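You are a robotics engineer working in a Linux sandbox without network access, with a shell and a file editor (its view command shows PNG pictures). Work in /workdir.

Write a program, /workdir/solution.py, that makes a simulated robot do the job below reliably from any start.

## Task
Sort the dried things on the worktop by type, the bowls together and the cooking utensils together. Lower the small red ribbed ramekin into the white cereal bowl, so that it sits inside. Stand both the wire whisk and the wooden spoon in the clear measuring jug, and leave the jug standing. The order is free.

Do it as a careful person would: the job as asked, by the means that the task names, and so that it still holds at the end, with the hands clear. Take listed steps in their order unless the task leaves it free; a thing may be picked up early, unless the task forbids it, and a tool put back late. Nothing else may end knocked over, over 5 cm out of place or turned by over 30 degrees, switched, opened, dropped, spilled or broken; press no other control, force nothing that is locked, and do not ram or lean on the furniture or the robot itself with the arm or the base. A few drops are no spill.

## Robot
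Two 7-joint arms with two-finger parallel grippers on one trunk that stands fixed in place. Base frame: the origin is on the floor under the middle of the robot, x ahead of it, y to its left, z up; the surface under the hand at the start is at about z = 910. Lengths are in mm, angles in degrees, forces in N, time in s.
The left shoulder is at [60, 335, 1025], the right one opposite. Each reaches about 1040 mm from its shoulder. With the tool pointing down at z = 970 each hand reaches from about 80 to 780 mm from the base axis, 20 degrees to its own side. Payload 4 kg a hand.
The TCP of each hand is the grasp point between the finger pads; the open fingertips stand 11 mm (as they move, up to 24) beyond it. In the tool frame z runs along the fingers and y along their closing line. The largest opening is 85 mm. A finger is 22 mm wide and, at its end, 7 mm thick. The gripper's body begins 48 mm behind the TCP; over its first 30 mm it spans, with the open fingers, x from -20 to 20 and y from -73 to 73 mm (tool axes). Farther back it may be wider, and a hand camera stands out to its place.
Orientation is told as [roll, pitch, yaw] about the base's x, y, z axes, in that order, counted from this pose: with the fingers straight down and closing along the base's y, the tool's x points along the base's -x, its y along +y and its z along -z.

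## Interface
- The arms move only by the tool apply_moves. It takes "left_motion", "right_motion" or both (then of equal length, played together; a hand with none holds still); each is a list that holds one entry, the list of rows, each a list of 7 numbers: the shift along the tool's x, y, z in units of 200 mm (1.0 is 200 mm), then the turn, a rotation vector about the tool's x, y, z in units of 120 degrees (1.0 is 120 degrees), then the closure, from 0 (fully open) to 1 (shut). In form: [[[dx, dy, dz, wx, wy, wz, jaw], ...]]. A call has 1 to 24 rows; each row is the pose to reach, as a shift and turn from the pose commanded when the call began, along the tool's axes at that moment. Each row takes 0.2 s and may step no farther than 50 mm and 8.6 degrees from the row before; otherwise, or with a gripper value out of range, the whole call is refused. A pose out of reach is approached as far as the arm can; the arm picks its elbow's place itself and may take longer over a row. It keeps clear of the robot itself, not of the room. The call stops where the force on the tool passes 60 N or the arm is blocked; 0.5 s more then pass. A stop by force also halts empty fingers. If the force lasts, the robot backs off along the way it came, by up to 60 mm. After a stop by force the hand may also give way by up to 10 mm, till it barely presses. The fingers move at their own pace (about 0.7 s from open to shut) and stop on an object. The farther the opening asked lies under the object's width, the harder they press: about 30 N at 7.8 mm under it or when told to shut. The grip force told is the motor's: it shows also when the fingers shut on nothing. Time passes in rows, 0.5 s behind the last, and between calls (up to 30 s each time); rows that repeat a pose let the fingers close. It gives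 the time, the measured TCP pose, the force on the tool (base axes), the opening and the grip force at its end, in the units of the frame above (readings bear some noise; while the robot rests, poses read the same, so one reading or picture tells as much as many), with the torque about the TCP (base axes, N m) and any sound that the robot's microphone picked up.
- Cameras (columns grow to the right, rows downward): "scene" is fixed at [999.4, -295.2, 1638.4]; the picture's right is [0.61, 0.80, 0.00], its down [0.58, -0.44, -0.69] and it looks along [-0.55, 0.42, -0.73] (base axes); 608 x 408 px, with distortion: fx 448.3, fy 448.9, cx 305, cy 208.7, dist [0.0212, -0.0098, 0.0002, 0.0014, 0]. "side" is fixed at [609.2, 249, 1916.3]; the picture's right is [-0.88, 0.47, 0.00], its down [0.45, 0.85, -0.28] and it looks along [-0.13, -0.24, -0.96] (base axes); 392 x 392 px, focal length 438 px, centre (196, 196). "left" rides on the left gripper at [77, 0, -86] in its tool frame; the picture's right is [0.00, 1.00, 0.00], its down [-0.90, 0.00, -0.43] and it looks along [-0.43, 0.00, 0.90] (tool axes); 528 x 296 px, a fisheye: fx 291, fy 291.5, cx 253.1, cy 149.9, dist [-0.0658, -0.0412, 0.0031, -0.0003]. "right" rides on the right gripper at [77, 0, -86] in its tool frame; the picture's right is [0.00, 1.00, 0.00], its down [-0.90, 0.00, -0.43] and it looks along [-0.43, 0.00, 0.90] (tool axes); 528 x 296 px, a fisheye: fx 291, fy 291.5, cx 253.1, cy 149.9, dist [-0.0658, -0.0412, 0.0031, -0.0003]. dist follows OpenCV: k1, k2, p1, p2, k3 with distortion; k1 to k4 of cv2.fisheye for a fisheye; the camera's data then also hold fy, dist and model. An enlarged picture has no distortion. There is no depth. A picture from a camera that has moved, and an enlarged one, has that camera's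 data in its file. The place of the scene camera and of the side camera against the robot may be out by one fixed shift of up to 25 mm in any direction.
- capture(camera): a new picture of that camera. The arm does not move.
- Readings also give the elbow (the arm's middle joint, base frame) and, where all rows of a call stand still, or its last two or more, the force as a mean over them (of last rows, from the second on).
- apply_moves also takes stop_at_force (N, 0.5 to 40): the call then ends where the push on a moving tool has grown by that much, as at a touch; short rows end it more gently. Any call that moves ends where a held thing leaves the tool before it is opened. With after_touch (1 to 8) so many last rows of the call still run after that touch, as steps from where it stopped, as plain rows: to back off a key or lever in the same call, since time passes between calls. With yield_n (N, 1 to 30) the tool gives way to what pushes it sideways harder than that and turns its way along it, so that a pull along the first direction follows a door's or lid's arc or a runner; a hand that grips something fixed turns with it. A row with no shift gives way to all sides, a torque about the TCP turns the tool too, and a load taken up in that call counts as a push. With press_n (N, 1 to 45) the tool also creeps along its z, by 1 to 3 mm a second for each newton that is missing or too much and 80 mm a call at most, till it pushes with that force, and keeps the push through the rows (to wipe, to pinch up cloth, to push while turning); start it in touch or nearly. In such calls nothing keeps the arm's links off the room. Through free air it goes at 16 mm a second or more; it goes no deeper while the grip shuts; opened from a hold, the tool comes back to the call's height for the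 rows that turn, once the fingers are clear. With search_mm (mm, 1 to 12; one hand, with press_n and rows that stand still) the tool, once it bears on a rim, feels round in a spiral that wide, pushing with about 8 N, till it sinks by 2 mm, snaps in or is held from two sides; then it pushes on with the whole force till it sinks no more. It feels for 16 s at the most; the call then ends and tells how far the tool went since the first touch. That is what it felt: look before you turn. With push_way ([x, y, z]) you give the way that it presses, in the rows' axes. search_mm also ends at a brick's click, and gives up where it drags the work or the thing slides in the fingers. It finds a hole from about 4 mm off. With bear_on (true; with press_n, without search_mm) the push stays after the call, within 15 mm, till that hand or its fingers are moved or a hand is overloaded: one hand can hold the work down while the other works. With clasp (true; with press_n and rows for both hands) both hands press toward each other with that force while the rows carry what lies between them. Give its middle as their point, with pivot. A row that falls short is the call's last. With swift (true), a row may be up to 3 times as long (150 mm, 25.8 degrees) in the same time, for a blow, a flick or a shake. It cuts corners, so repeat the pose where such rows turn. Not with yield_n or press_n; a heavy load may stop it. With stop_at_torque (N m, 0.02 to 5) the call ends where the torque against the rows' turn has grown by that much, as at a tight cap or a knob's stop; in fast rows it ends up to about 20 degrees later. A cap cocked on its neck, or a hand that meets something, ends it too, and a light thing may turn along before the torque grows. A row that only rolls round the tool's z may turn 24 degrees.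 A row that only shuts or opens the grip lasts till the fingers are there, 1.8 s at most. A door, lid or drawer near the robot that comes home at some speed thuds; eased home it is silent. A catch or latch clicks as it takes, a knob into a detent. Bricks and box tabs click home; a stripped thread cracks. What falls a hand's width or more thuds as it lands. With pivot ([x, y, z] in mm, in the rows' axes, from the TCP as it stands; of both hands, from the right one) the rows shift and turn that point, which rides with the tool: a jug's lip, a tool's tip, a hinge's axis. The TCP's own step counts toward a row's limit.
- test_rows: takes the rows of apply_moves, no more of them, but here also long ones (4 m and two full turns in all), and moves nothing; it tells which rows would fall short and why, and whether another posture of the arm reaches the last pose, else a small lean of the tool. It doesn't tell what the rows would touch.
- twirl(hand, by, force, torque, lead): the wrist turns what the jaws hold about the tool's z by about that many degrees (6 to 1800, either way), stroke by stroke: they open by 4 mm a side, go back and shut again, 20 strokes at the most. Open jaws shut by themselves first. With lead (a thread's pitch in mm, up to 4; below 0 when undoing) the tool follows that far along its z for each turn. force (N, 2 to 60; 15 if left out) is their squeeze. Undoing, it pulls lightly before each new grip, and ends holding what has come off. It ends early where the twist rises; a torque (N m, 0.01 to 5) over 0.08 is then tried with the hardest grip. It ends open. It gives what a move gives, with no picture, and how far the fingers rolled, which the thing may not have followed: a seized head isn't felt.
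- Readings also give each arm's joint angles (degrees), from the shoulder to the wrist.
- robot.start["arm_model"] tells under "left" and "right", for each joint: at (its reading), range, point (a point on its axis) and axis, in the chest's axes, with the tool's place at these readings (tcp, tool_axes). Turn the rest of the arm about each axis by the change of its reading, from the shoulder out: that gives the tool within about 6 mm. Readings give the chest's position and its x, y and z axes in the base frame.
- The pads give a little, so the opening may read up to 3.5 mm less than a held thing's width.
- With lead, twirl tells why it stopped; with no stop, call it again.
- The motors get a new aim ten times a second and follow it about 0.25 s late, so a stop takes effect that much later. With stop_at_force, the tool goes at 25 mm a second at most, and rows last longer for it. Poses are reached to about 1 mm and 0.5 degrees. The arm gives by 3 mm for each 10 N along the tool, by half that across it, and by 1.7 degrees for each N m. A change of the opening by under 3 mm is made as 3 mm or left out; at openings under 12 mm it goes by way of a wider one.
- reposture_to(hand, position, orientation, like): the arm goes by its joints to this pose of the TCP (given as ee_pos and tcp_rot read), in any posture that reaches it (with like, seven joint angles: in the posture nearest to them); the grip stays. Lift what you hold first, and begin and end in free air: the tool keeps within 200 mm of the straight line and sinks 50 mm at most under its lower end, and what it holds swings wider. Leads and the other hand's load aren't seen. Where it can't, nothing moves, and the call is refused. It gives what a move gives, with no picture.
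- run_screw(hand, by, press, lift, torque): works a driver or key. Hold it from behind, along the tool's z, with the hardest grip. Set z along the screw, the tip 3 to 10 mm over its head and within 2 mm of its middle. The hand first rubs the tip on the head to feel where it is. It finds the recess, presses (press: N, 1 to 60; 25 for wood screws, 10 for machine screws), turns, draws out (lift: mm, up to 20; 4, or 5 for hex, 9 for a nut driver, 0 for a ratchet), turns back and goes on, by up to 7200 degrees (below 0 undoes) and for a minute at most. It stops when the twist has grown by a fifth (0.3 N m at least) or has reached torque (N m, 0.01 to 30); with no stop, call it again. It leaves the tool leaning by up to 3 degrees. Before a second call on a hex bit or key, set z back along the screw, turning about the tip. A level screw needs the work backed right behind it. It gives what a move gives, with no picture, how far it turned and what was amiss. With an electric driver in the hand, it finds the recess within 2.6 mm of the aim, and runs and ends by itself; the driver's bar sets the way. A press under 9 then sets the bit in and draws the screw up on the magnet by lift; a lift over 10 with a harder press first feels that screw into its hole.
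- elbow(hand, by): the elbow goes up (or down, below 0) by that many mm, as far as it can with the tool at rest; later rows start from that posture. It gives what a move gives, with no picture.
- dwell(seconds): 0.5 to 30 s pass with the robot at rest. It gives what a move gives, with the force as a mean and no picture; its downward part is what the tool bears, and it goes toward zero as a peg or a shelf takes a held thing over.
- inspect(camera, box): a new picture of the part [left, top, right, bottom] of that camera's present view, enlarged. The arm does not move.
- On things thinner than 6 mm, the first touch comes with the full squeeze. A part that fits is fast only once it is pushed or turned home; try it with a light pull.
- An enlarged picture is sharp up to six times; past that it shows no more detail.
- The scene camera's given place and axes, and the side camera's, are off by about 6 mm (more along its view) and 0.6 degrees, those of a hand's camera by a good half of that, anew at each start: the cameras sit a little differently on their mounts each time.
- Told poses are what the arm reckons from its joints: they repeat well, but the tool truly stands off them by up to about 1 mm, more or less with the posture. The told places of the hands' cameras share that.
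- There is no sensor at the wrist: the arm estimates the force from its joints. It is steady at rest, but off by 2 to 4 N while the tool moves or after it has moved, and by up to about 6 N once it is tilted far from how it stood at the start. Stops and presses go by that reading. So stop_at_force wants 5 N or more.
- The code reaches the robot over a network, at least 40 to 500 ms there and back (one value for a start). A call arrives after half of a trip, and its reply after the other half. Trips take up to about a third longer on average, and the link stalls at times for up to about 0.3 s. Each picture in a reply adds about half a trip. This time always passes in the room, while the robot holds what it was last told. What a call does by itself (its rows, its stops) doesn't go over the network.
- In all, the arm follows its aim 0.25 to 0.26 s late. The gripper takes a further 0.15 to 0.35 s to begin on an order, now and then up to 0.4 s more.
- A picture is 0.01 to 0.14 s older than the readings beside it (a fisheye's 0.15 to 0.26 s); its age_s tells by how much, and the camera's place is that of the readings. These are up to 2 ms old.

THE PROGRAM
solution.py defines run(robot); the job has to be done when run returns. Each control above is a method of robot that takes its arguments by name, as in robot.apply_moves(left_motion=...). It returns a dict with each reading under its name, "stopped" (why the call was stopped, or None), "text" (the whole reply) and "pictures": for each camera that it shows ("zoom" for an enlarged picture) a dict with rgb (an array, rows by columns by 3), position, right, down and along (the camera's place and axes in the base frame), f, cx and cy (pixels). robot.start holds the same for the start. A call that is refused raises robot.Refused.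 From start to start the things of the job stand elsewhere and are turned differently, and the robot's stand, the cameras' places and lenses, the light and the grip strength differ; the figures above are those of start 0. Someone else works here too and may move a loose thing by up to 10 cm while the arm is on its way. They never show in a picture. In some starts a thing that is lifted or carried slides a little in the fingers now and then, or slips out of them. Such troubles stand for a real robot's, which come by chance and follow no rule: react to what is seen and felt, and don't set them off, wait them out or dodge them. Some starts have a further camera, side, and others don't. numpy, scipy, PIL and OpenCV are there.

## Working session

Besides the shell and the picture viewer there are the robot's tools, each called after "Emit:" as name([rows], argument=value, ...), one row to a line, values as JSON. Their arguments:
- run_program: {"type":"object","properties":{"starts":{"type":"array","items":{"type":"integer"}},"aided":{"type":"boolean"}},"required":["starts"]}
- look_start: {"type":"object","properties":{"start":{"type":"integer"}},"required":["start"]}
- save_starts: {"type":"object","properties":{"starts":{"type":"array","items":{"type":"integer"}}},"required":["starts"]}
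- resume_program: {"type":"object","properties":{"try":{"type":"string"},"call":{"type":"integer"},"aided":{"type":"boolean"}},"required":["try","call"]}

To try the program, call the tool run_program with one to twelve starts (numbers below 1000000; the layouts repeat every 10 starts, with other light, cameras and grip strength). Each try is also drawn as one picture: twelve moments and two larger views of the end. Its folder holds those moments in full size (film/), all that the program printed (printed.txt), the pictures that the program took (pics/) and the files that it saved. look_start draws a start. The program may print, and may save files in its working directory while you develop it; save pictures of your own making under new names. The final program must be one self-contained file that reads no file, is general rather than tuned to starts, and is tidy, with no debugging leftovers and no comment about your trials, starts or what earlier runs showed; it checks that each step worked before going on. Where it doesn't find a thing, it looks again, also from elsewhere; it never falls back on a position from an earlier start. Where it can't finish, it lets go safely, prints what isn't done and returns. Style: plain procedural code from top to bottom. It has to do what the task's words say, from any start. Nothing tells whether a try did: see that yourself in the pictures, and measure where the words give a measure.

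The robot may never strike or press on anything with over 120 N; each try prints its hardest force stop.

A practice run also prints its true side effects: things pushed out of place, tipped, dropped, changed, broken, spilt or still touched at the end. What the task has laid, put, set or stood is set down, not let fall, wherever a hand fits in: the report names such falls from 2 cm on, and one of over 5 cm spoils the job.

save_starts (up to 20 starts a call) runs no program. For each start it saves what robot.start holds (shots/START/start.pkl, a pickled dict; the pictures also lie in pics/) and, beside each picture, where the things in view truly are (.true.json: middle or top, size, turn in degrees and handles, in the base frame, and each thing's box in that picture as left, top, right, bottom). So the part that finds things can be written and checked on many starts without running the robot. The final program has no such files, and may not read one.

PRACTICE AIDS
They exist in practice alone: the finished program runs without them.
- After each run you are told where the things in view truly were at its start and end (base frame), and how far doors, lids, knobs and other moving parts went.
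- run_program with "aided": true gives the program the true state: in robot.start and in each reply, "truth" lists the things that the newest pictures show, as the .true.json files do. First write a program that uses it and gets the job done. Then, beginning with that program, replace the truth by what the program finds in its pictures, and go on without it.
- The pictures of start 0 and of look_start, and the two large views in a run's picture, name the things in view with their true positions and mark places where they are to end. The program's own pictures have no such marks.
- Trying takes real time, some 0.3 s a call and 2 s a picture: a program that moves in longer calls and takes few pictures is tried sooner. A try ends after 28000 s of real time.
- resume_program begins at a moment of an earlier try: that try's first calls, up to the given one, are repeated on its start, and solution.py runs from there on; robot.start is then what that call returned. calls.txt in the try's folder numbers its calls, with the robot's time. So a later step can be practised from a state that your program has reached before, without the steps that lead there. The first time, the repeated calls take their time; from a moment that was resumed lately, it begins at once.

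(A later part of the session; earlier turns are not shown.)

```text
   TRUE ramekin [638.0, 92.0, 949.0] 153.0 1 [925.0, 973.0] None

start 7: the program ran to its end; ended at 115 s after 86 calls; force stops 0; side effects: none; picture: runs/004_start7/film.png
truly, at the start (base frame, mm): ramekin middle [559.0, 114.0, 933.0], turned -6.0 degrees; cereal bowl middle [786.0, 83.0, 944.0], turned 89.0 degrees; whisk middle [430.0, -234.0, 937.0], turned 0.0 degrees; measuring jug top [792.0, -178.0, 914.0], turned -141.0 degrees; wooden spoon middle [573.0, -38.0, 918.0], turned -2.0 degrees; measuring jug middle [781.0, -187.0, 982.0], turned -141.0 degrees
truly, at the end (base frame, mm): ramekin middle [787.0, 83.0, 949.0], turned -16.0 degrees; cereal bowl middle [786.0, 83.0, 944.0], turned 89.0 degrees; whisk middle [749.0, -190.0, 1037.0], turned 15.0 degrees; measuring jug top [792.0, -178.0, 914.0], turned -140.0 degrees; wooden spoon middle [791.0, -177.0, 1057.0], turned 12.0 degrees; measuring jug middle [781.0, -187.0, 982.0], turned -140.0 degrees; checked tea towel middle [599.0, 446.0, 911.0], its own corners [[264.0, 680.0, 911.0], [268.0, 217.0, 912.0], [930.0, 209.0, 911.0], [925.0, 671.0, 911.0]], 100% lying open; soap pump middle [866.0, -334.0, 1000.0], slid to -0.0 (shut 0.0, open 13.0)
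truly, parts that move: top left unit drawer slides from 0 (shut) to 555 (open) mm: 0 at the start, 0 to 0 on the way, 0 at the end; spray bottle trigger turns from 0 (shut) to 20 (open) degrees: -0 at the start, -0 to -0 on the way, -0 at the end; food waste caddy lid turns from 0 (shut) to 108 (open) degrees: -0 at the start, -0 to -0 on the way, -0 at the end; soap pump slides from 0 (shut) to 13 (open) mm: -0 at the start, -0 to -0 on the way, -0 at the end
1    3.7   27.1] [-0.998  0.017  0.06 ]
right at [ 651.  -205.5 1317.5] err [-0.8  2.2 -0.2] 0.4 [24.5, -1.1, 13.2, 106.9, 7.9, -8.1, -7.4] elbow [55.9, -338.1, 1445.8] op 20.4 F [-0.7, 2.6, 0.5] t 97.9 []
   TRUE whisk [659.0, -209.0, 1236.0] 20.0 94 [1090.0, 1382.0] [[665.0, -206.0, 1317.0]]
   in hand [-222.3    8.1   26. ] [-0.998  0.021  0.056]
   TRUE measuring jug top [792.0, -178.0, 914.0] -140.0 None None None
right at [ 779.5 -180.8 1308. ] err [ 1.5 -3.4  0.5] 0.2 [19.6, 17.6, 11.2, 91.3, 11.9, -16.0, -16.0] elbow [183.0, -292.1, 1425.1] op 20.4 F [-1.2, 1.2, 0.6] t 99.5 []
   TRUE whisk [792.0, -177.0, 1227.0] 23.0 99 [1080.0, 1375.0] [[792.0, -178.0, 1308.0]]
   in hand [-223.     2.    25.3] [-0.998  0.01   0.056]
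   TRUE measuring jug top [792.0, -178.0, 914.0] -140.0 None None None
right at [ 769.9 -184.2 1178. ] err [ 0.2 -1.3 -0. ] 0.2 [21.4, 25.6, 14.1, 106.7, 5.7, -39.0, -10.9] elbow [233.1, -268.1, 1404.1] op 20.4 F [0.6, -0.1, -0.2] t 101.7 []
right stopped stopped in row 6 (right hand): the force on the tool changed by as much as was asked; the commanded pose now lies on the row's line, as far along as the tool got [ 768.9 -182.9 1137.4] [0.4, 0.2, 2.9] t 104.6
   TRUE whisk [782.0, -180.0, 1057.0] 19.0 99 [910.0, 1204.0] [[782.0, -180.0, 1138.0]]
   in hand [-222.4    2.    25.3] [-0.999  0.01   0.053]
touch at 0.0
right at [ 726.9 -192.5 1134.7] err [-0.8 -0.6 -0. ] 0.3 [21.6, 34.3, 14.8, 120.1, 2.1, -71.8, -9.7] elbow [283.9, -247.0, 1371.0] op 20.4 F [-1.2, 1.3, 1.1] t 106.4 []
   TRUE whisk [755.0, -187.0, 1058.0] 15.0 110 [913.0, 1204.0] [[740.0, -190.0, 1138.0]]
right opening 50.1 force 0.1 [-0.7, 1.1, 1.9]
   TRUE whisk [749.0, -190.0, 1037.0] 15.0 123 [901.0, 1173.0] [[716.0, -198.0, 1111.0]]
right at [ 571.7 -224.9 1194.5] err [ 0.8  0.9 -0.3] 0.1 [22.7, 11.3, 14.6, 144.0, 3.8, -73.1, -4.9] elbow [140.0, -302.9, 1437.0] op 50.1 F [-0.5, 1.2, 1.9] t 110.6 []
   TRUE whisk [749.0, -190.0, 1037.0] 15.0 123 [901.0, 1173.0] [[716.0, -198.0, 1111.0]]
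   TRUE measuring jug top [792.0, -178.0, 914.0] -140.0 None None None
right at [ 499.7 -241.1 1226. ] err [-0.3 -0.5  1. ] 0.2 [11.2, 22.0, -0.2, 45.5, 0.2, 112.4, 0.8] elbow [216.1, -304.9, 1415.0] op 50.1 F [-0.2, 0.0, 1.1] t 115.1 []
   TRUE wooden spoon [791.0, -177.0, 1057.0] 12.0 109 [912.0, 1202.0] [[774.0, -181.0, 1114.0]]
   TRUE whisk [749.0, -190.0, 1037.0] 15.0 123 [901.0, 1173.0] [[716.0, -198.0, 1111.0]]
   TRUE ramekin [787.0, 83.0, 949.0] -16.0 3 [923.0, 974.0] None

start 8: the program ran to its end; ended at 120 s after 85 calls; force stops 0; side effects: none; picture: runs/004_start8/film.png
truly, at the start (base frame, mm): ramekin middle [542.0, 33.0, 933.0], turned 82.0 degrees; cereal bowl middle [786.0, 170.0, 944.0], turned 79.0 degrees; whisk middle [464.0, -163.0, 937.0], turned -18.0 degrees; measuring jug top [756.0, -90.0, 914.0], turned 40.0 degrees; wooden spoon middle [393.0, 104.0, 918.0], turned 105.0 degrees
truly, at the end (base frame, mm): ramekin middle [786.0, 170.0, 949.0], turned 80.0 degrees; cereal bowl middle [786.0, 170.0, 944.0], turned 79.0 degrees; whisk middle [714.0, -111.0, 1034.0], turned 24.0 degrees; measuring jug top [756.0, -90.0, 914.0], turned 40.0 degrees; wooden spoon middle [793.0, -78.0, 1063.0], turned 18.0 degrees; measuring jug middle [767.0, -81.0, 982.0], turned 40.0 degrees; checked tea towel middle [549.0, 496.0, 911.0], its own corners [[214.0, 730.0, 911.0], [218.0, 267.0, 912.0], [880.0, 259.0, 911.0], [875.0, 721.0, 911.0]], 100% lying open; soap pump middle [816.0, -284.0, 1000.0], slid to -0.0 (shut 0.0, open 13.0)
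truly, parts that move: top left unit drawer slides from 0 (shut) to 555 (open) mm: 0 at the start, 0 to 0 on the way, 0 at the end; spray bottle trigger turns from 0 (shut) to 20 (open) degrees: -0 at the start, -0 to -0 on the way, -0 at the end; soap pump slides from 0 (shut) to 13 (open) mm: -0 at the start, -0 to -0 on the way, -0 at the end
nd [-221.8    1.3   26. ] [-0.998  0.005  0.057]
right at [ 620.6 -139.1 1317.7] err [-0.1 -0.9  0.8] 0.3 [58.9, -4.2, 38.4, 109.5, -10.7, -9.0, 12.8] elbow [52.1, -355.9, 1445.1] op 20.4 F [1.5, -2.0, 1.8] t 98.0 []
   TRUE whisk [629.0, -138.0, 1238.0] 28.0 94 [1091.0, 1384.0] [[634.0, -135.0, 1318.0]]
   in hand [-221.5    4.3   26.8] [-0.998  0.017  0.058]
   TRUE measuring jug top [756.0, -90.0, 914.0] 40.0 None None None
right at [ 742.1  -94.4 1307.5] err [-0.6 -0.3  0.8] 0.4 [49.1, 18.1, 41.2, 94.1, 33.6, -19.4, -44.4] elbow [152.7, -233.0, 1423.1] op 20.4 F [0.9, -1.9, 2.3] t 100.9 []
   TRUE whisk [754.0, -90.0, 1229.0] 30.0 98 [1081.0, 1376.0] [[755.0, -90.0, 1310.0]]
   in hand [-220.3    2.9   25.2] [-0.999  0.012  0.053]
   TRUE measuring jug top [756.0, -90.0, 914.0] 40.0 None None None
right at [ 734.8  -97.2 1175.3] err [ 1.1  0.5 -0. ] 0.4 [52.6, 30.8, 48.9, 109.9, 16.6, -44.5, -35.3] elbow [199.1, -160.1, 1383.9] op 20.4 F [1.2, -1.3, 2.7] t 103.7 []
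right stopped stopped in row 6 (right hand): the force on the tool changed by as much as was asked; the commanded pose now lies on the row's line, as far along as the tool got [ 733.5  -97.7 1136.2] [1.4, -2.5, 4.3] t 106.4
   TRUE whisk [747.0, -93.0, 1057.0] 27.0 99 [910.0, 1204.0] [[747.0, -93.0, 1138.0]]
   in hand [-221.2    2.2   25.7] [-0.999  0.009  0.051]
touch at 0.0
right at [ 693.2 -111.4 1133.1] err [-0.1  0.6 -0.3] 0.3 [51.1, 40.4, 46.6, 123.0, 2.6, -73.5, -30.3] elbow [239.2, -119.0, 1342.0] op 20.4 F [1.8, -2.0, 2.5] t 108.0 []
   TRUE whisk [720.0, -102.0, 1058.0] 23.0 110 [912.0, 1203.0] [[706.0, -107.0, 1137.0]]
right opening 50.0 force 0.0 [1.9, -2.3, 3.0]
   TRUE whisk [714.0, -111.0, 1034.0] 24.0 125 [899.0, 1168.0] [[681.0, -125.0, 1106.0]]
right at [ 542.5 -164.  1193.5] err [0.2 0.5 0.1] 0.0 [-6.9, 12.6, -29.0, 144.9, -1.4, -73.8, 6.0] elbow [147.0, -346.9, 1435.9] op 50.0 F [1.7, -1.2, 2.9] t 114.4 []
   TRUE whisk [714.0, -111.0, 1034.0] 24.0 125 [899.0, 1168.0] [[681.0, -125.0, 1106.0]]
   TRUE measuring jug top [756.0, -90.0, 914.0] 40.0 None None None
right at [ 484.4 -186.8 1224.4] err [-0.1 -1.2 -0.6] 0.0 [37.2, 23.2, 37.9, 47.0, -15.4, 113.5, 11.6] elbow [199.1, -233.0, 1410.0] op 50.0 F [1.4, -0.2, -0.7] t 119.7 []
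   TRUE wooden spoon [793.0, -78.0, 1063.0] 18.0 91 [914.0, 1213.0] [[793.0, -78.0, 1123.0]]
   TRUE whisk [714.0, -111.0, 1034.0] 24.0 125 [899.0, 1168.0] [[681.0, -125.0, 1106.0]]
   TRUE ramekin [786.0, 170.0, 949.0] 80.0 1 [925.0, 972.0] None

start 9: the program ran to its end; ended at 97 s after 83 calls; force stops 0; side effects: none; picture: runs/004_start9/film.png
truly, at the start (base frame, mm): ramekin middle [321.0, 195.0, 933.0], turned -56.0 degrees; cereal bowl middle [604.0, 135.0, 944.0], turned 26.0 degrees; whisk middle [479.0, -121.0, 937.0], turned 177.0 degrees; measuring jug top [793.0, -66.0, 914.0], turned -19.0 degrees; wooden spoon middle [440.0, -20.0, 918.0], turned 0.0 degrees; checked tea towel middle [599.0, 496.0, 911.0], its own corners [[264.0, 730.0, 911.0], [268.0, 267.0, 912.0], [930.0, 259.0, 911.0], [925.0, 721.0, 911.0]], 100% lying open
truly, at the end (base frame, mm): ramekin middle [604.0, 135.0, 949.0], turned -57.0 degrees; cereal bowl middle [604.0, 135.0, 944.0], turned 26.0 degrees; whisk middle [751.0, -79.0, 1037.0], turned 22.0 degrees; measuring jug top [793.0, -64.0, 914.0], turned -22.0 degrees; wooden spoon middle [792.0, -64.0, 1057.0], turned 18.0 degrees; measuring jug middle [807.0, -70.0, 982.0], turned -22.0 degrees; checked tea towel middle [599.0, 496.0, 911.0], its own corners [[264.0, 730.0, 911.0], [268.0, 267.0, 912.0], [930.0, 259.0, 911.0], [925.0, 721.0, 911.0]], 100% lying open
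truly, parts that move: top left unit drawer slides from 0 (shut) to 555 (open) mm: 0 at the start, 0 to 0 on the way, 0 at the end; crockery cupboard door turns from 0 (shut) to 108 (open) degrees: 0 at the start, 0 to 0 on the way, 0 at the end; soap pump slides from 0 (shut) to 13 (open) mm: -0 at the start, -0 to -0 on the way, -0 at the end
21.7    5.2   23.9] [-0.998  0.022  0.051]
right at [ 660.3 -113.6 1317.2] err [ 0.3  0.2 -0.7] 0.3 [4.2, 4.7, -16.3, 101.9, -1.7, -9.3, 3.8] elbow [93.0, -332.9, 1443.9] op 20.3 F [1.0, 4.6, -2.0] t 80.2 []
   TRUE whisk [668.0, -114.0, 1235.0] 17.0 95 [1089.0, 1381.0] [[673.0, -110.0, 1316.0]]
   in hand [-223.3    3.1   24.4] [-0.999  0.009  0.05 ]
   TRUE measuring jug top [794.0, -64.0, 914.0] -22.0 None None None
right at [ 781.9  -67.9 1309.3] err [ 0.6 -0.3  1.1] 0.3 [10.3, 22.9, -13.6, 84.5, -11.0, -14.7, 15.4] elbow [220.9, -306.2, 1412.9] op 20.3 F [1.2, 4.8, -2.0] t 81.6 []
   TRUE whisk [794.0, -64.0, 1228.0] 26.0 99 [1080.0, 1375.0] [[794.0, -63.0, 1309.0]]
   in hand [-223.5    3.7   22.1] [-0.999  0.018  0.041]
   TRUE measuring jug top [794.0, -64.0, 914.0] -22.0 None None None
right at [ 771.5  -71.5 1177.4] err [-1.   0.8 -0.8] 0.1 [7.6, 30.8, -17.5, 100.0, -4.4, -37.7, 11.3] elbow [272.9, -306.7, 1387.1] op 20.3 F [3.5, 5.0, -1.1] t 83.5 []
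right stopped stopped in row 6 (right hand): the force on the tool changed by as much as was asked; the commanded pose now lies on the row's line, as far along as the tool got [ 772.   -72.8 1138. ] [2.3, 4.0, -2.3] t 86.5
   TRUE whisk [783.0, -67.0, 1057.0] 31.0 99 [909.0, 1205.0] [[783.0, -68.0, 1138.0]]
   in hand [-223.4    1.3   21.1] [-0.999  0.009  0.041]
touch at 0.017068617390577856
right at [ 733.5  -86.6 1135.7] err [-0.2  0.4  0. ] 0.6 [7.6, 38.2, -17.1, 112.6, 0.4, -67.8, 10.0] elbow [316.9, -301.1, 1357.1] op 20.3 F [4.4, 5.2, -2.3] t 88.1 []
   TRUE whisk [759.0, -77.0, 1058.0] 23.0 110 [913.0, 1204.0] [[744.0, -82.0, 1138.0]]
right opening 50.5 force 0.0 [4.1, 5.2, -1.7]
   TRUE whisk [751.0, -79.0, 1037.0] 22.0 123 [901.0, 1173.0] [[719.0, -90.0, 1111.0]]
right at [ 583.2 -142.7 1194.7] err [-0.4 -0.9 -1. ] 0.0 [3.0, 16.2, -19.1, 137.8, -0.6, -71.4, 5.2] elbow [175.0, -330.0, 1429.9] op 50.5 F [1.6, 5.0, -2.2] t 91.9 []
   TRUE whisk [751.0, -79.0, 1037.0] 22.0 123 [901.0, 1173.0] [[719.0, -90.0, 1111.0]]
   TRUE measuring jug top [793.0, -64.0, 914.0] -22.0 None None None
right at [ 483.2 -179.1 1224.9] err [ 1.1  0.  -0.1] 0.4 [39.0, 23.6, 40.3, 46.8, -16.7, 113.7, 12.4] elbow [198.0, -227.0, 1408.9] op 50.5 F [-0.3, -0.1, 0.3] t 97.2 []
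   TRUE wooden spoon [792.0, -64.0, 1057.0] 18.0 109 [912.0, 1201.0] [[776.0, -69.0, 1114.0]]
   TRUE whisk [751.0, -79.0, 1037.0] 22.0 123 [901.0, 1173.0] [[719.0, -90.0, 1111.0]]
   TRUE ramekin [604.0, 135.0, 949.0] -57.0 2 [924.0, 973.0] None

start 10: the program ran to its end; ended at 97 s after 84 calls; force stops 0; side effects: none; picture: runs/004_start10/film.png
truly, at the start (base frame, mm): ramekin middle [486.0, 213.0, 933.0], turned -26.0 degrees; cereal bowl middle [747.0, 211.0, 944.0], turned -73.0 degrees; whisk middle [375.0, -59.0, 937.0], turned 172.0 degrees; measuring jug top [737.0, -44.0, 914.0], turned -86.0 degrees; wooden spoon middle [457.0, 94.0, 918.0], turned -4.0 degrees; measuring jug middle [738.0, -59.0, 982.0], turned -86.0 degrees
truly, at the end (base frame, mm): ramekin middle [748.0, 212.0, 949.0], turned -30.0 degrees; cereal bowl middle [747.0, 211.0, 944.0], turned -73.0 degrees; whisk middle [697.0, -60.0, 1036.0], turned 22.0 degrees; measuring jug top [737.0, -44.0, 914.0], turned -87.0 degrees; wooden spoon middle [766.0, -33.0, 1063.0], turned 25.0 degrees; measuring jug middle [738.0, -58.0, 982.0], turned -87.0 degrees; checked tea towel middle [599.0, 546.0, 911.0], its own corners [[264.0, 780.0, 911.0], [268.0, 317.0, 912.0], [930.0, 309.0, 911.0], [925.0, 771.0, 911.0]], 100% lying open
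truly, parts that move: top left unit drawer slides from 0 (shut) to 555 (open) mm: 0 at the start, 0 to 0 on the way, 0 at the end; soap pump slides from 0 (shut) to 13 (open) mm: -0 at the start, -0 to -0 on the way, -0 at the end
0]]
   in hand [-222.2    5.2   24.1] [-0.998  0.026  0.053]
right at [ 605.  -100.9 1318.9] err [-0.9  0.4  0.6] 0.3 [18.5, -2.3, -3.1, 108.6, 11.4, -9.3, -11.1] elbow [45.0, -341.0, 1444.9] op 20.1 F [0.2, 3.6, 1.5] t 79.8 []
   TRUE whisk [618.0, -95.0, 1238.0] 26.0 99 [1091.0, 1386.0] [[618.0, -95.0, 1319.0]]
   in hand [-220.4   -0.4   41.8] [-0.992 -0.001  0.124]
   TRUE measuring jug top [737.0, -44.0, 914.0] -87.0 None None None
right at [ 724.2  -50.3 1307.9] err [ 0.2 -0.5  0. ] 0.2 [20.9, 15.3, -1.7, 90.2, 5.9, -8.4, -5.2] elbow [166.2, -295.0, 1430.9] op 20.1 F [1.2, 4.4, 2.0] t 81.1 []
   TRUE whisk [737.0, -44.0, 1227.0] 26.0 99 [1080.0, 1374.0] [[737.0, -44.0, 1308.0]]
   in hand [-220.4   -0.9   41.8] [-0.992 -0.001  0.124]
   TRUE measuring jug top [737.0, -44.0, 914.0] -87.0 None None None
right at [ 714.7  -53.6 1177.5] err [-0.3  0.6 -0.4] 0.3 [22.0, 22.3, -0.8, 106.7, 0.5, -31.8, 0.0] elbow [210.0, -274.9, 1414.0] op 20.1 F [0.6, 5.1, 1.8] t 83.1 []
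right stopped stopped in row 6 (right hand): the force on the tool changed by as much as was asked; the commanded pose now lies on the row's line, as far along as the tool got [ 714.9  -54.4 1137.5] [0.8, 4.6, 3.3] t 86.0
   TRUE whisk [727.0, -49.0, 1057.0] 25.0 99 [910.0, 1205.0] [[728.0, -49.0, 1138.0]]
   in hand [-220.5   -1.    38. ] [-0.994 -0.005  0.107]
touch at 0.017068617390577856
right at [ 675.8  -70.8 1133.8] err [-0.  -0.7 -0.7] 0.6 [21.2, 30.2, -1.2, 121.7, 1.3, -66.2, 0.4] elbow [259.1, -259.1, 1387.9] op 20.1 F [3.4, 5.2, 1.3] t 87.5 []
   TRUE whisk [703.0, -59.0, 1058.0] 23.0 110 [912.0, 1204.0] [[688.0, -65.0, 1138.0]]
right opening 50.4 force 0.0 [3.2, 5.4, 2.1]
   TRUE whisk [697.0, -60.0, 1036.0] 22.0 124 [901.0, 1170.0] [[664.0, -72.0, 1109.0]]
right at [ 528.  -134.1 1193.7] err [-0.9 -0.4 -0.6] 0.1 [19.2, 5.9, -2.2, 144.3, 2.4, -64.5, -0.5] elbow [102.0, -321.0, 1443.1] op 50.4 F [1.4, 4.2, 2.7] t 91.7 []
   TRUE whisk [697.0, -60.0, 1036.0] 22.0 124 [901.0, 1170.0] [[664.0, -72.0, 1109.0]]
   TRUE measuring jug top [737.0, -44.0, 914.0] -87.0 None None None
right at [ 474.2 -156.8 1224.5] err [ 0.8  0.5 -0.5] 0.4 [33.5, 22.0, 21.5, 46.6, -8.4, 112.3, 6.7] elbow [196.1, -247.0, 1414.0] op 50.4 F [-0.2, 0.4, 0.1] t 96.4 []
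   TRUE wooden spoon [766.0, -33.0, 1063.0] 25.0 95 [914.0, 1213.0] [[763.0, -35.0, 1122.0]]
   TRUE whisk [697.0, -60.0, 1036.0] 22.0 124 [901.0, 1170.0] [[664.0, -72.0, 1109.0]]
   TRUE ramekin [748.0, 212.0, 949.0] -30.0 2 [923.0, 974.0] None

start 11: the program ran to its end; ended at 110 s after 86 calls; force stops 0; side effects: none; picture: runs/004_start11/film.png
truly, at the start (base frame, mm): ramekin middle [338.0, 134.0, 933.0], turned 62.0 degrees; cereal bowl middle [682.0, 82.0, 944.0], turned 149.0 degrees; whisk middle [430.0, -187.0, 937.0], turned 0.0 degrees; measuring jug top [756.0, -149.0, 914.0], turned -44.0 degrees; wooden spoon middle [440.0, -67.0, 918.0], turned 0.0 degrees
truly, at the end (base frame, mm): ramekin middle [374.0, 75.0, 933.0], turned 60.0 degrees; cereal bowl middle [682.0, 82.0, 944.0], turned 149.0 degrees; whisk middle [713.0, -163.0, 1037.0], turned 20.0 degrees; measuring jug top [756.0, -148.0, 914.0], turned -46.0 degrees; wooden spoon middle [754.0, -147.0, 1056.0], turned 11.0 degrees; measuring jug middle [766.0, -159.0, 982.0], turned -46.0 degrees; checked tea towel middle [599.0, 496.0, 911.0], its own corners [[264.0, 730.0, 911.0], [268.0, 267.0, 912.0], [930.0, 259.0, 911.0], [925.0, 721.0, 911.0]], 100% lying open; soap pump middle [866.0, -284.0, 1000.0], slid to -0.0 (shut 0.0, open 13.0)
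truly, parts that move: top left unit drawer slides from 0 (shut) to 555 (open) mm: 0 at the start, 0 to 0 on the way, 0 at the end; soap pump slides from 0 (shut) to 13 (open) mm: -0 at the start, -0 to -0 on the way, -0 at the end; crockery cupboard door turns from 0 (shut) to 108 (open) degrees: 0 at the start, 0 to 0 on the way, 0 at the end
8] [-0.998  0.009  0.065]
right at [ 617.4 -186.8 1318. ] err [ 0.  -1.  -0.6] 0.5 [38.0, -5.7, 21.9, 110.6, -13.5, -7.6, 15.0] elbow [32.8, -359.0, 1444.1] op 20.3 F [-1.5, -0.3, 3.7] t 89.1 []
   TRUE whisk [625.0, -186.0, 1237.0] 24.0 94 [1091.0, 1383.0] [[631.0, -183.0, 1318.0]]
   in hand [-221.6    4.7   27.1] [-0.998  0.022  0.059]
   TRUE measuring jug top [756.0, -148.0, 914.0] -46.0 None None None
right at [ 743.  -151.8 1306.8] err [ 0.5  0.  -0.1] 0.2 [40.4, 15.0, 33.8, 97.0, 25.4, -18.8, -33.2] elbow [150.0, -262.1, 1429.9] op 20.3 F [-2.4, 0.5, 3.3] t 91.5 []
   TRUE whisk [756.0, -148.0, 1227.0] 25.0 99 [1080.0, 1374.0] [[756.0, -149.0, 1308.0]]
   in hand [-221.5    2.3   27.3] [-0.998  0.007  0.063]
   TRUE measuring jug top [756.0, -148.0, 914.0] -46.0 None None None
right at [ 733.9 -154.  1177.8] err [ 0.6 -0.6  1. ] 0.4 [42.8, 25.4, 39.5, 112.3, 14.8, -42.3, -26.9] elbow [200.0, -210.0, 1402.9] op 20.3 F [-1.3, 0.4, 2.9] t 93.6 []
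right stopped stopped in row 6 (right hand): the force on the tool changed by as much as was asked; the commanded pose now lies on the row's line, as far along as the tool got [ 733.  -153.2 1136.9] [-3.1, 0.6, 4.8] t 96.2
   TRUE whisk [746.0, -150.0, 1057.0] 21.0 99 [910.0, 1204.0] [[746.0, -150.0, 1138.0]]
   in hand [-221.6    2.    27.3] [-0.998  0.008  0.062]
touch at 0.0
right at [ 692.6 -164.4 1133.2] err [ 0.1  0.4 -1.1] 0.2 [41.1, 36.0, 37.7, 125.7, 3.1, -74.7, -22.8] elbow [252.9, -171.1, 1362.9] op 20.3 F [-1.7, 0.8, 3.7] t 97.8 []
   TRUE whisk [721.0, -158.0, 1057.0] 18.0 110 [912.0, 1203.0] [[706.0, -161.0, 1137.0]]
right opening 50.3 force 0.0 [-1.9, 1.0, 3.9]
   TRUE whisk [713.0, -163.0, 1037.0] 20.0 123 [900.0, 1175.0] [[682.0, -174.0, 1112.0]]
right at [ 554.3 -201.5 1182.7] err [ 16.8   4.1 -11.7] 0.1 [-41.2, 34.5, -76.4, 144.9, -10.2, -80.2, 37.3] elbow [228.9, -491.1, 1375.2] op 50.3 F [-3.0, 0.5, 4.9] t 104.8 []
   TRUE whisk [713.0, -163.0, 1037.0] 20.0 123 [900.0, 1175.0] [[682.0, -174.0, 1112.0]]
   TRUE measuring jug top [756.0, -148.0, 914.0] -46.0 None None None
right at [ 494.3 -217.8 1225.1] err [-0.3  0.4  0.1] 0.4 [-11.3, 31.6, -66.1, 44.1, -147.6, -117.5, 160.5] elbow [269.9, -381.0, 1385.9] op 50.3 F [0.1, -0.5, -1.4] t 110.1 []
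   TRUE wooden spoon [754.0, -147.0, 1056.0] 11.0 109 [912.0, 1201.0] [[737.0, -150.0, 1113.0]]
   TRUE whisk [713.0, -163.0, 1037.0] 20.0 123 [900.0, 1175.0] [[682.0, -174.0, 1112.0]]
   TRUE ramekin [374.0, 75.0, 933.0] 60.0 0 [910.0, 956.0] None

start 12: the program ran to its end; ended at 133 s after 85 calls; force stops 0; side effects: none; picture: runs/004_start12/film.png
truly, at the start (base frame, mm): ramekin middle [400.0, 201.0, 933.0], turned -91.0 degrees; cereal bowl middle [861.0, 158.0, 944.0], turned 168.0 degrees; whisk middle [537.0, -82.0, 937.0], turned -172.0 degrees; measuring jug top [807.0, -126.0, 914.0], turned 49.0 degrees; wooden spoon middle [399.0, 51.0, 918.0], turned 170.0 degrees
truly, at the end (base frame, mm): ramekin middle [862.0, 157.0, 949.0], turned -44.0 degrees; cereal bowl middle [861.0, 157.0, 944.0], turned 168.0 degrees; whisk middle [767.0, -145.0, 1035.0], turned 21.0 degrees; measuring jug top [808.0, -127.0, 914.0], turned 50.0 degrees; wooden spoon middle [831.0, -119.0, 1062.0], turned 18.0 degrees; measuring jug middle [817.0, -116.0, 982.0], turned 50.0 degrees; checked tea towel middle [599.0, 496.0, 911.0], its own corners [[264.0, 730.0, 911.0], [268.0, 267.0, 912.0], [930.0, 259.0, 911.0], [925.0, 721.0, 911.0]], 100% lying open; soap pump middle [866.0, -284.0, 1000.0], slid to -0.0 (shut 0.0, open 13.0)
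truly, parts that move: top left unit drawer slides from 0 (shut) to 555 (open) mm: 0 at the start, 0 to 0 on the way, 0 at the end; soap pump slides from 0 (shut) to 13 (open) mm: -0 at the start, -0 to -0 on the way, -0 at the end
2.3   30.3] [-0.997  0.012  0.079]
right at [ 670.7 -165.5 1318.4] err [-0.2  0.1  1.3] 0.2 [11.5, 3.3, -3.3, 102.8, 3.2, -8.7, -2.0] elbow [84.1, -331.0, 1445.1] op 20.4 F [0.3, 0.1, -2.2] t 111.1 []
   TRUE whisk [679.0, -166.0, 1237.0] 12.0 96 [1090.0, 1383.0] [[683.0, -163.0, 1318.0]]
   in hand [-222.2    2.5   28.3] [-0.997  0.007  0.071]
   TRUE measuring jug top [808.0, -127.0, 914.0] 50.0 None None None
right at [ 796.3 -129.1 1308.1] err [0.6 0.4 0.4] 0.5 [16.9, 21.2, 2.8, 85.2, 5.0, -12.7, -6.1] elbow [208.1, -291.0, 1417.1] op 20.4 F [0.5, -1.0, -0.3] t 113.2 []
   TRUE whisk [809.0, -127.0, 1227.0] 20.0 100 [1080.0, 1374.0] [[808.0, -127.0, 1308.0]]
   in hand [-222.7    3.    28.9] [-0.997  0.009  0.076]
   TRUE measuring jug top [808.0, -127.0, 914.0] 50.0 None None None
right at [ 786.4 -132.7 1178.3] err [-0.3 -0.9  0.1] 0.3 [16.5, 28.0, 2.8, 100.5, 3.5, -34.5, -4.6] elbow [250.9, -278.9, 1395.9] op 20.0 F [1.0, -0.9, -0.1] t 116.1 []
right stopped stopped in row 6 (right hand): the force on the tool changed by as much as was asked; the commanded pose now lies on the row's line, as far along as the tool got [ 785.7 -132.2 1137.5] [0.2, -2.0, 2.0] t 119.2
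   TRUE whisk [798.0, -129.0, 1057.0] 21.0 99 [910.0, 1205.0] [[797.0, -130.0, 1138.0]]
   in hand [-221.8    1.1   31.1] [-0.996  0.001  0.088]
touch at 0.03413333353159942
right at [ 746.  -142.8 1136.3] err [-0.2  0.5  0.9] 0.6 [16.8, 34.0, 3.1, 113.9, 1.5, -63.2, -2.5] elbow [286.9, -267.0, 1374.0] op 20.0 F [1.5, -0.6, 1.0] t 121.5 []
   TRUE whisk [771.0, -137.0, 1058.0] 17.0 109 [912.0, 1205.0] [[757.0, -141.0, 1138.0]]
right opening 50.0 force 0.1 [0.8, -0.9, 0.8]
   TRUE whisk [767.0, -145.0, 1035.0] 21.0 124 [900.0, 1170.0] [[734.0, -156.0, 1108.0]]
right at [ 591.5 -185.3 1195.6] err [-0.4  0.5 -0.3] 0.1 [16.0, 11.3, 2.2, 138.1, 2.1, -64.8, -1.4] elbow [141.1, -312.0, 1437.0] op 50.0 F [0.5, -1.5, 0.4] t 126.8 []
   TRUE whisk [767.0, -145.0, 1035.0] 21.0 124 [900.0, 1170.0] [[734.0, -156.0, 1108.0]]
   TRUE measuring jug top [808.0, -127.0, 914.0] 50.0 None None None
right at [ 494.3 -214.7 1224.4] err [ 0.8 -0.3 -0.6] 0.3 [24.2, 22.0, 18.8, 46.4, -7.6, 112.3, 6.0] elbow [208.0, -270.1, 1413.9] op 50.0 F [0.9, -0.7, 0.6] t 132.4 []
   TRUE wooden spoon [831.0, -119.0, 1062.0] 18.0 98 [913.0, 1212.0] [[824.0, -122.0, 1121.0]]
   TRUE whisk [767.0, -145.0, 1035.0] 21.0 124 [900.0, 1170.0] [[734.0, -156.0, 1108.0]]
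   TRUE ramekin [862.0, 157.0, 949.0] -44.0 1 [925.0, 973.0] None
```

```bash
cd /workdir; for s in 4 5 6 11; do echo "== $s"; sed -E 's/err \[[^]]*\] [0-9.]+ \[[^]]*\] elbow \[[^]]*\]//; s/; the commanded.*\] \[/ [/' runs/004_start$s/printed.txt | awk '/op 0.0|left|stopped|opening/{print;next}{print}' | cut -c1-170 > tmp/l$s.txt; done; sed -n '9,22p;33,42p' tmp/l4.txt; echo; grep -n -B8 -A1 -m1 "leave\|left the\|slip\|no longer" tmp/l5.txt tmp/l6.txt tmp/l11.txt -h; grep -h "stopped" tmp/l*.txt | cut -c1-120 | sed -E 's/[0-9]+//g; s/\[.*//' | sort | uniq -c
```

```text
== 4
== 5
== 6
== 11
left at [508.  237.9 961.9]  op 40.1 F [0.7, 0.1, 0.4] t 10.7 []
left opening 7.2 force 20.5 [2.0, -0.8, 3.1]
left at [ 508.2  237.8 1053. ]  op 6.8 F [1.1, -0.2, -2.1] t 13.5 []
   TRUE ramekin [498.0, 200.0, 1021.0] -157.0 3 [995.0, 1047.0] None
left at [ 696.6  153.5 1054.2]  op 6.8 F [1.0, -0.5, -1.6] t 15.6 []
   TRUE ramekin [686.0, 115.0, 1022.0] -156.0 2 [997.0, 1048.0] None
   TRUE cereal bowl [686.0, 112.0, 944.0] -156.0 0 [910.0, 978.0] None
left at [ 696.3  150.  1004.8]  op 6.8 F [1.6, -0.5, -1.8] t 17.6 []
left stopped stopped in row 4 (left hand): the force on the tool changed by as much as was asked [1.9, -1.6, -3.2] t 19.7
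   TRUE ramekin [686.0, 113.0, 949.0] -156.0 2 [924.0, 974.0] None
left opening 16.3 force 0.1 [2.2, -1.4, -0.5]
left at [ 694.   151.  1138.6]  op 16.3 F [1.9, -0.9, -1.6] t 27.1 []
   TRUE ramekin [686.0, 113.0, 949.0] -156.0 2 [924.0, 974.0] None
   TRUE cereal bowl [686.0, 112.0, 944.0] -156.0 0 [910.0, 978.0] None
   TRUE wooden spoon [418.0, 62.0, 918.0] -9.0 1 [910.0, 926.0] [[359.0, 72.0, 916.0]]
   in hand [-221.8    0.9   19.9] [-1.  0. -0.]
right stopped stopped in row 7 (right hand): the held thing left the tool [-0.4, 0.5, 1.9] t 42.4
   TRUE wooden spoon [388.0, 62.0, 918.0] -5.0 13 [905.0, 931.0] [[328.0, 67.0, 916.0]]
   in hand [-191.3    7.3  194.8] [-0.997  0.074 -0.031]
right at [ 503.1  -62.7 1169.7]  op 0.0 F [-2.4, 0.3, 1.3] t 47.1 []
   TRUE wooden spoon [388.0, 62.0, 918.0] -5.0 13 [905.0, 931.0] [[328.0, 67.0, 916.0]]
   in hand [ 87.5 -78.4 246.6] [ 0.808  0.588 -0.037]
right at [ 489.9 -211.9 1279.6]  op 0.0 F [-6.2, 1.5, 0.2] t 51.1 []
   TRUE wooden spoon [388.0, 62.0, 918.0] -5.0 13 [905.0, 931.0] [[328.0, 67.0, 916.0]]

27-right at [374.6 167.2 981.6]  op 50.4 F [0.6, 1.2, 0.9] t 31.4 []
28-   TRUE wooden spoon [377.0, 95.0, 918.0] -89.0 0 [910.0, 926.0] [[376.0, 154.0, 916.0]]
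29-right at [376.4 166.5 980.1]  op 50.4 F [0.6, 0.7, 0.1] t 32.3 []
30-right at [375.4 167.6 955.5]  op 50.4 F [-0.6, 1.2, 0.7] t 33.1 []
31-right at [376.2 166.4 935. ]  op 50.4 F [0.1, 2.3, 0.2] t 34.5 []
32-right opening 12.4 force 22.2 [0.0, 2.2, 0.3]
33-   TRUE wooden spoon [376.0, 94.0, 918.0] -89.0 2 [909.0, 926.0] [[376.0, 154.0, 916.0]]
34-   in hand [-221.5    0.5   19.5] [-1.     0.003 -0.   ]
35:right stopped stopped in row 7 (right hand): the held thing left the tool [-0.8, 3.1, -0.6] t 38.0
36-   TRUE wooden spoon [373.0, 158.0, 918.0] -88.0 13 [904.0, 933.0] [[370.0, 217.0, 917.0]]
--
65-right at [ 397.9 -221.7  983. ]  op 50.0 F [-1.2, -0.6, 0.2] t 81.1 []
66-   TRUE whisk [480.0, -219.0, 937.0] 0.0 0 [910.0, 963.0] [[400.0, -221.0, 924.0]]
67-right at [ 399.3 -221.1  981.8]  op 50.0 F [-0.8, 0.3, 0.5] t 82.6 []
68-right at [ 399.  -221.1  957. ]  op 50.0 F [-0.8, -0.2, 0.1] t 83.5 []
69-right at [ 399.5 -220.8  937.3]  op 50.0 F [0.1, 0.9, 2.4] t 85.1 []
70-right opening 20.4 force 36.0 [0.0, 0.7, 2.4]
71-   TRUE whisk [480.0, -220.0, 937.0] -1.0 0 [910.0, 963.0] [[400.0, -221.0, 924.0]]
72-   in hand [-219.7   -3.2   43.4] [-0.991 -0.014  0.134]
73:right stopped stopped in row 5 (right hand): the held thing left the tool [0.2, 0.6, -0.5] t 88.6
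74-   TRUE whisk [474.0, -222.0, 937.0] 0.0 0 [910.0, 963.0] [[394.0, -224.0, 924.0]]
      4 left stopped stopped in row  (left hand): the force on the tool changed by as much as was asked 
      3 right stopped stopped in row  (right hand): the arm was blocked (arm near the robot's body) 
      1 right stopped stopped in row  (right hand): the arm was blocked (hand on something outside) 
      6 right stopped stopped in row  (right hand): the force on the tool changed by as much as was asked 
      1 right stopped stopped in row  (right hand): the force on the tool passed its limit at  N (the readings are from afte
      3 right stopped stopped in row  (right hand): the held thing left the tool 
```

```bash
cd /workdir; head -14 tmp/l11.txt; grep -B2 -A1 "passed its\|near the robot" tmp/l4.txt tmp/l5.txt tmp/l11.txt tmp/l6.txt| cut -c1-200 | head -24; for s in 1 2 3 4 5 6 7 8 9 10 11 12; do echo -n "$s: "; grep -h "opening" runs/004_start$s/printed.txt | awk '{printf "%s/%s ", $3,$5}'; grep "in hand" runs/004_start$s/printed.txt | python3 -c "
import sys,re,numpy as np
o=[]
for l in sys.stdin:
    v=[float(x) for x in re.findall(r'-?\d+\.?\d*(?:e[-+]\d+)?',l)]
    o.append('%d/%d'%(v[0],v[2]))
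print(); print('    ',' '.join(o))"; done
```

```text
   TRUE ramekin [338.0, 134.0, 933.0] 62.0 0 [910.0, 956.0] None
   TRUE cereal bowl [682.0, 82.0, 944.0] 149.0 0 [910.0, 978.0] None
tilt 10 az 0.0
left at [ 349.8  174.4 1074.4]  op 40.2 F [-1.0, 1.6, 0.6] t 5.3 []
   TRUE ramekin [338.0, 134.0, 933.0] 62.0 0 [910.0, 956.0] None
left at [ 350.2  174.6 1005.1]  op 40.2 F [0.8, 0.2, -0.5] t 6.5 []
   TRUE ramekin [356.0, 104.0, 933.0] 61.0 0 [910.0, 956.0] None
left at [ 367.6  144.3 1003.3]  op 40.2 F [-1.5, 2.2, -0.9] t 7.4 []
left stopped stopped in row 1 (left hand): the force on the tool changed by as much as was asked [-0.4, 0.3, 2.1] t 9.6
left opening 0.0 force 19.9 [0.0, -0.4, 0.5]
left at [ 367.9  144.6 1054.4]  op 0.0 F [-1.0, 1.5, -1.2] t 12.4 []
   TRUE ramekin [374.0, 75.0, 933.0] 60.0 0 [910.0, 956.0] None
left at [ 694.3  122.2 1052.5]  op 0.0 F [0.1, 0.8, 0.8] t 15.0 []
   TRUE ramekin [374.0, 75.0, 933.0] 60.0 0 [910.0, 956.0] None
tmp/l4.txt-   in hand [ -97.6 -142.7  -76.9] [0.031 0.356 0.934]
tmp/l4.txt-touch at 8.938774881680388
tmp/l4.txt:right stopped stopped in row 18 (right hand): the force on the tool passed its limit at 64 N (the readings are from after the stop) [-4.1, -0.6, 4.2] t 78.5
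tmp/l4.txt-   TRUE wooden spoon [388.0, 62.0, 918.0] -5.0 13 [905.0, 931.0] [[328.0, 67.0, 916.0]]
--
tmp/l5.txt-   in hand [-331.5 -206.2   32.1] [ 0.034  0.956 -0.293]
tmp/l5.txt-   TRUE measuring jug top [754.0, -85.0, 914.0] -143.0 None None None
tmp/l5.txt:right stopped stopped in row 1 (right hand): the arm was blocked (arm near the robot's body) [-4.6, -2.9, -6.1] t 47.2
tmp/l5.txt-   TRUE wooden spoon [373.0, 158.0, 918.0] -88.0 13 [904.0, 933.0] [[370.0, 217.0, 917.0]]
--
tmp/l5.txt-   TRUE measuring jug top [754.0, -85.0, 914.0] -143.0 None None None
tmp/l5.txt-REFUSED row 1 steps farther than a row can; nothing moved
tmp/l5.txt:right stopped stopped in row 1 (right hand): the arm was blocked (arm near the robot's body) [-3.8, -1.5, -5.6] t 49.0
tmp/l5.txt-   TRUE wooden spoon [373.0, 158.0, 918.0] -88.0 13 [904.0, 933.0] [[370.0, 217.0, 917.0]]
tmp/l5.txt-   in hand [-331.8 -197.    21.5] [ 0.064  0.948 -0.311]
tmp/l5.txt-touch at 6.537295663781151
tmp/l5.txt:right stopped stopped in row 1 (right hand): the arm was blocked (arm near the robot's body) [-4.3, -1.8, -5.5] t 49.9
tmp/l5.txt-   TRUE wooden spoon [373.0, 158.0, 918.0] -88.0 13 [904.0, 933.0] [[370.0, 217.0, 917.0]]
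1: 6.8/29.8 16.0/0.0 12.4/29.2 50.0/0.0 20.3/30.1 50.0/0.1 
     -222/19 -221/18 -223/19 -222/11 -222/11 -221/12 -219/44 -219/44 -222/30 -222/31 -222/33 -222/29
2: 8.4/34.8 16.5/0.1 12.5/34.9 49.9/0.0 20.3/34.4 49.9/0.0 
     -221/19 -222/19 -222/18 -222/17 -222/14 -222/13 -219/42 -219/41 -221/23 -221/24 -222/24 -221/22
3: 6.4/27.7 16.0/0.0 12.5/27.9 49.9/0.1 20.5/28.2 49.9/0.0 
     -221/19 -221/18 -220/18 -221/14 -222/15 -221/9 -220/43 -220/43 -221/26 -221/25 -222/26 -221/27
4: 7.2/20.5 16.3/0.1 12.3/20.3 50.7/0.1 20.3/20.2 50.4/0.0 
     -221/19 -191/194 87/246 -378/107 -165/166 -97/-76 -219/43 -219/43 -218/48 -218/49 -219/49 -218/48
5: 6.8/21.6 16.3/0.0 12.4/22.2 50.4/0.0 20.4/22.1 50.4/0.1 
     -221/19 -158/214 -59/249 -331/32 -331/24 -331/21 -220/42 -219/42 -221/25 -221/31 -221/33 -221/31
6: 6.9/36.2 16.0/0.1 12.5/36.0 50.0/0.1 20.4/36.0 50.0/0.1 
     -221/19 -222/20 -221/17 -223/21 -223/21 -221/16 -219/43 -189/156 42/228 -367/-11 -20/80 -115/-214
7: 7.5/40.0 15.6/0.0 12.3/39.9 50.1/0.1 20.4/40.0 50.1/0.1 
     -221/20 -221/19 -220/19 -220/14 -221/15 -221/14 -220/43 -220/42 -221/27 -222/26 -223/25 -222/25
8: 7.6/37.0 15.5/0.0 12.5/37.2 50.0/0.1 20.4/36.8 50.0/0.0 
     -221/19 -222/18 -222/20 -222/15 -222/12 -222/14 -219/43 -219/42 -221/26 -221/26 -220/25 -221/25
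9: 7.5/22.6 15.7/0.0 12.5/22.1 49.9/0.0 20.3/22.6 50.5/0.0 
     -222/18 -221/22 -220/26 -222/25 -222/22 -222/24 -220/42 -220/39 -221/23 -223/24 -223/22 -223/21
10: 7.5/19.9 16.8/0.0 12.3/19.7 50.4/0.0 20.4/19.8 50.4/0.0 
     -221/18 -176/156 -158/177 -146/189 -147/189 -146/188 -220/40 -220/41 -222/24 -220/41 -220/41 -220/38
11: 0.0/19.9 16.0/0.0 12.5/24.6 49.9/0.1 20.3/24.8 50.3/0.0 
     -221/19 -221/19 -222/17 -221/16 -220/14 -220/13 -220/44 -220/44 -221/27 -221/27 -221/27 -221/27
12: 8.4/42.2 16.4/0.1 12.4/42.5 49.6/0.0 20.4/42.2 50.0/0.1 
     -221/18 -221/17 -221/19 -222/19 -223/18 -221/18 -219/42 -219/40 -220/30 -222/28 -222/28 -221/31
```

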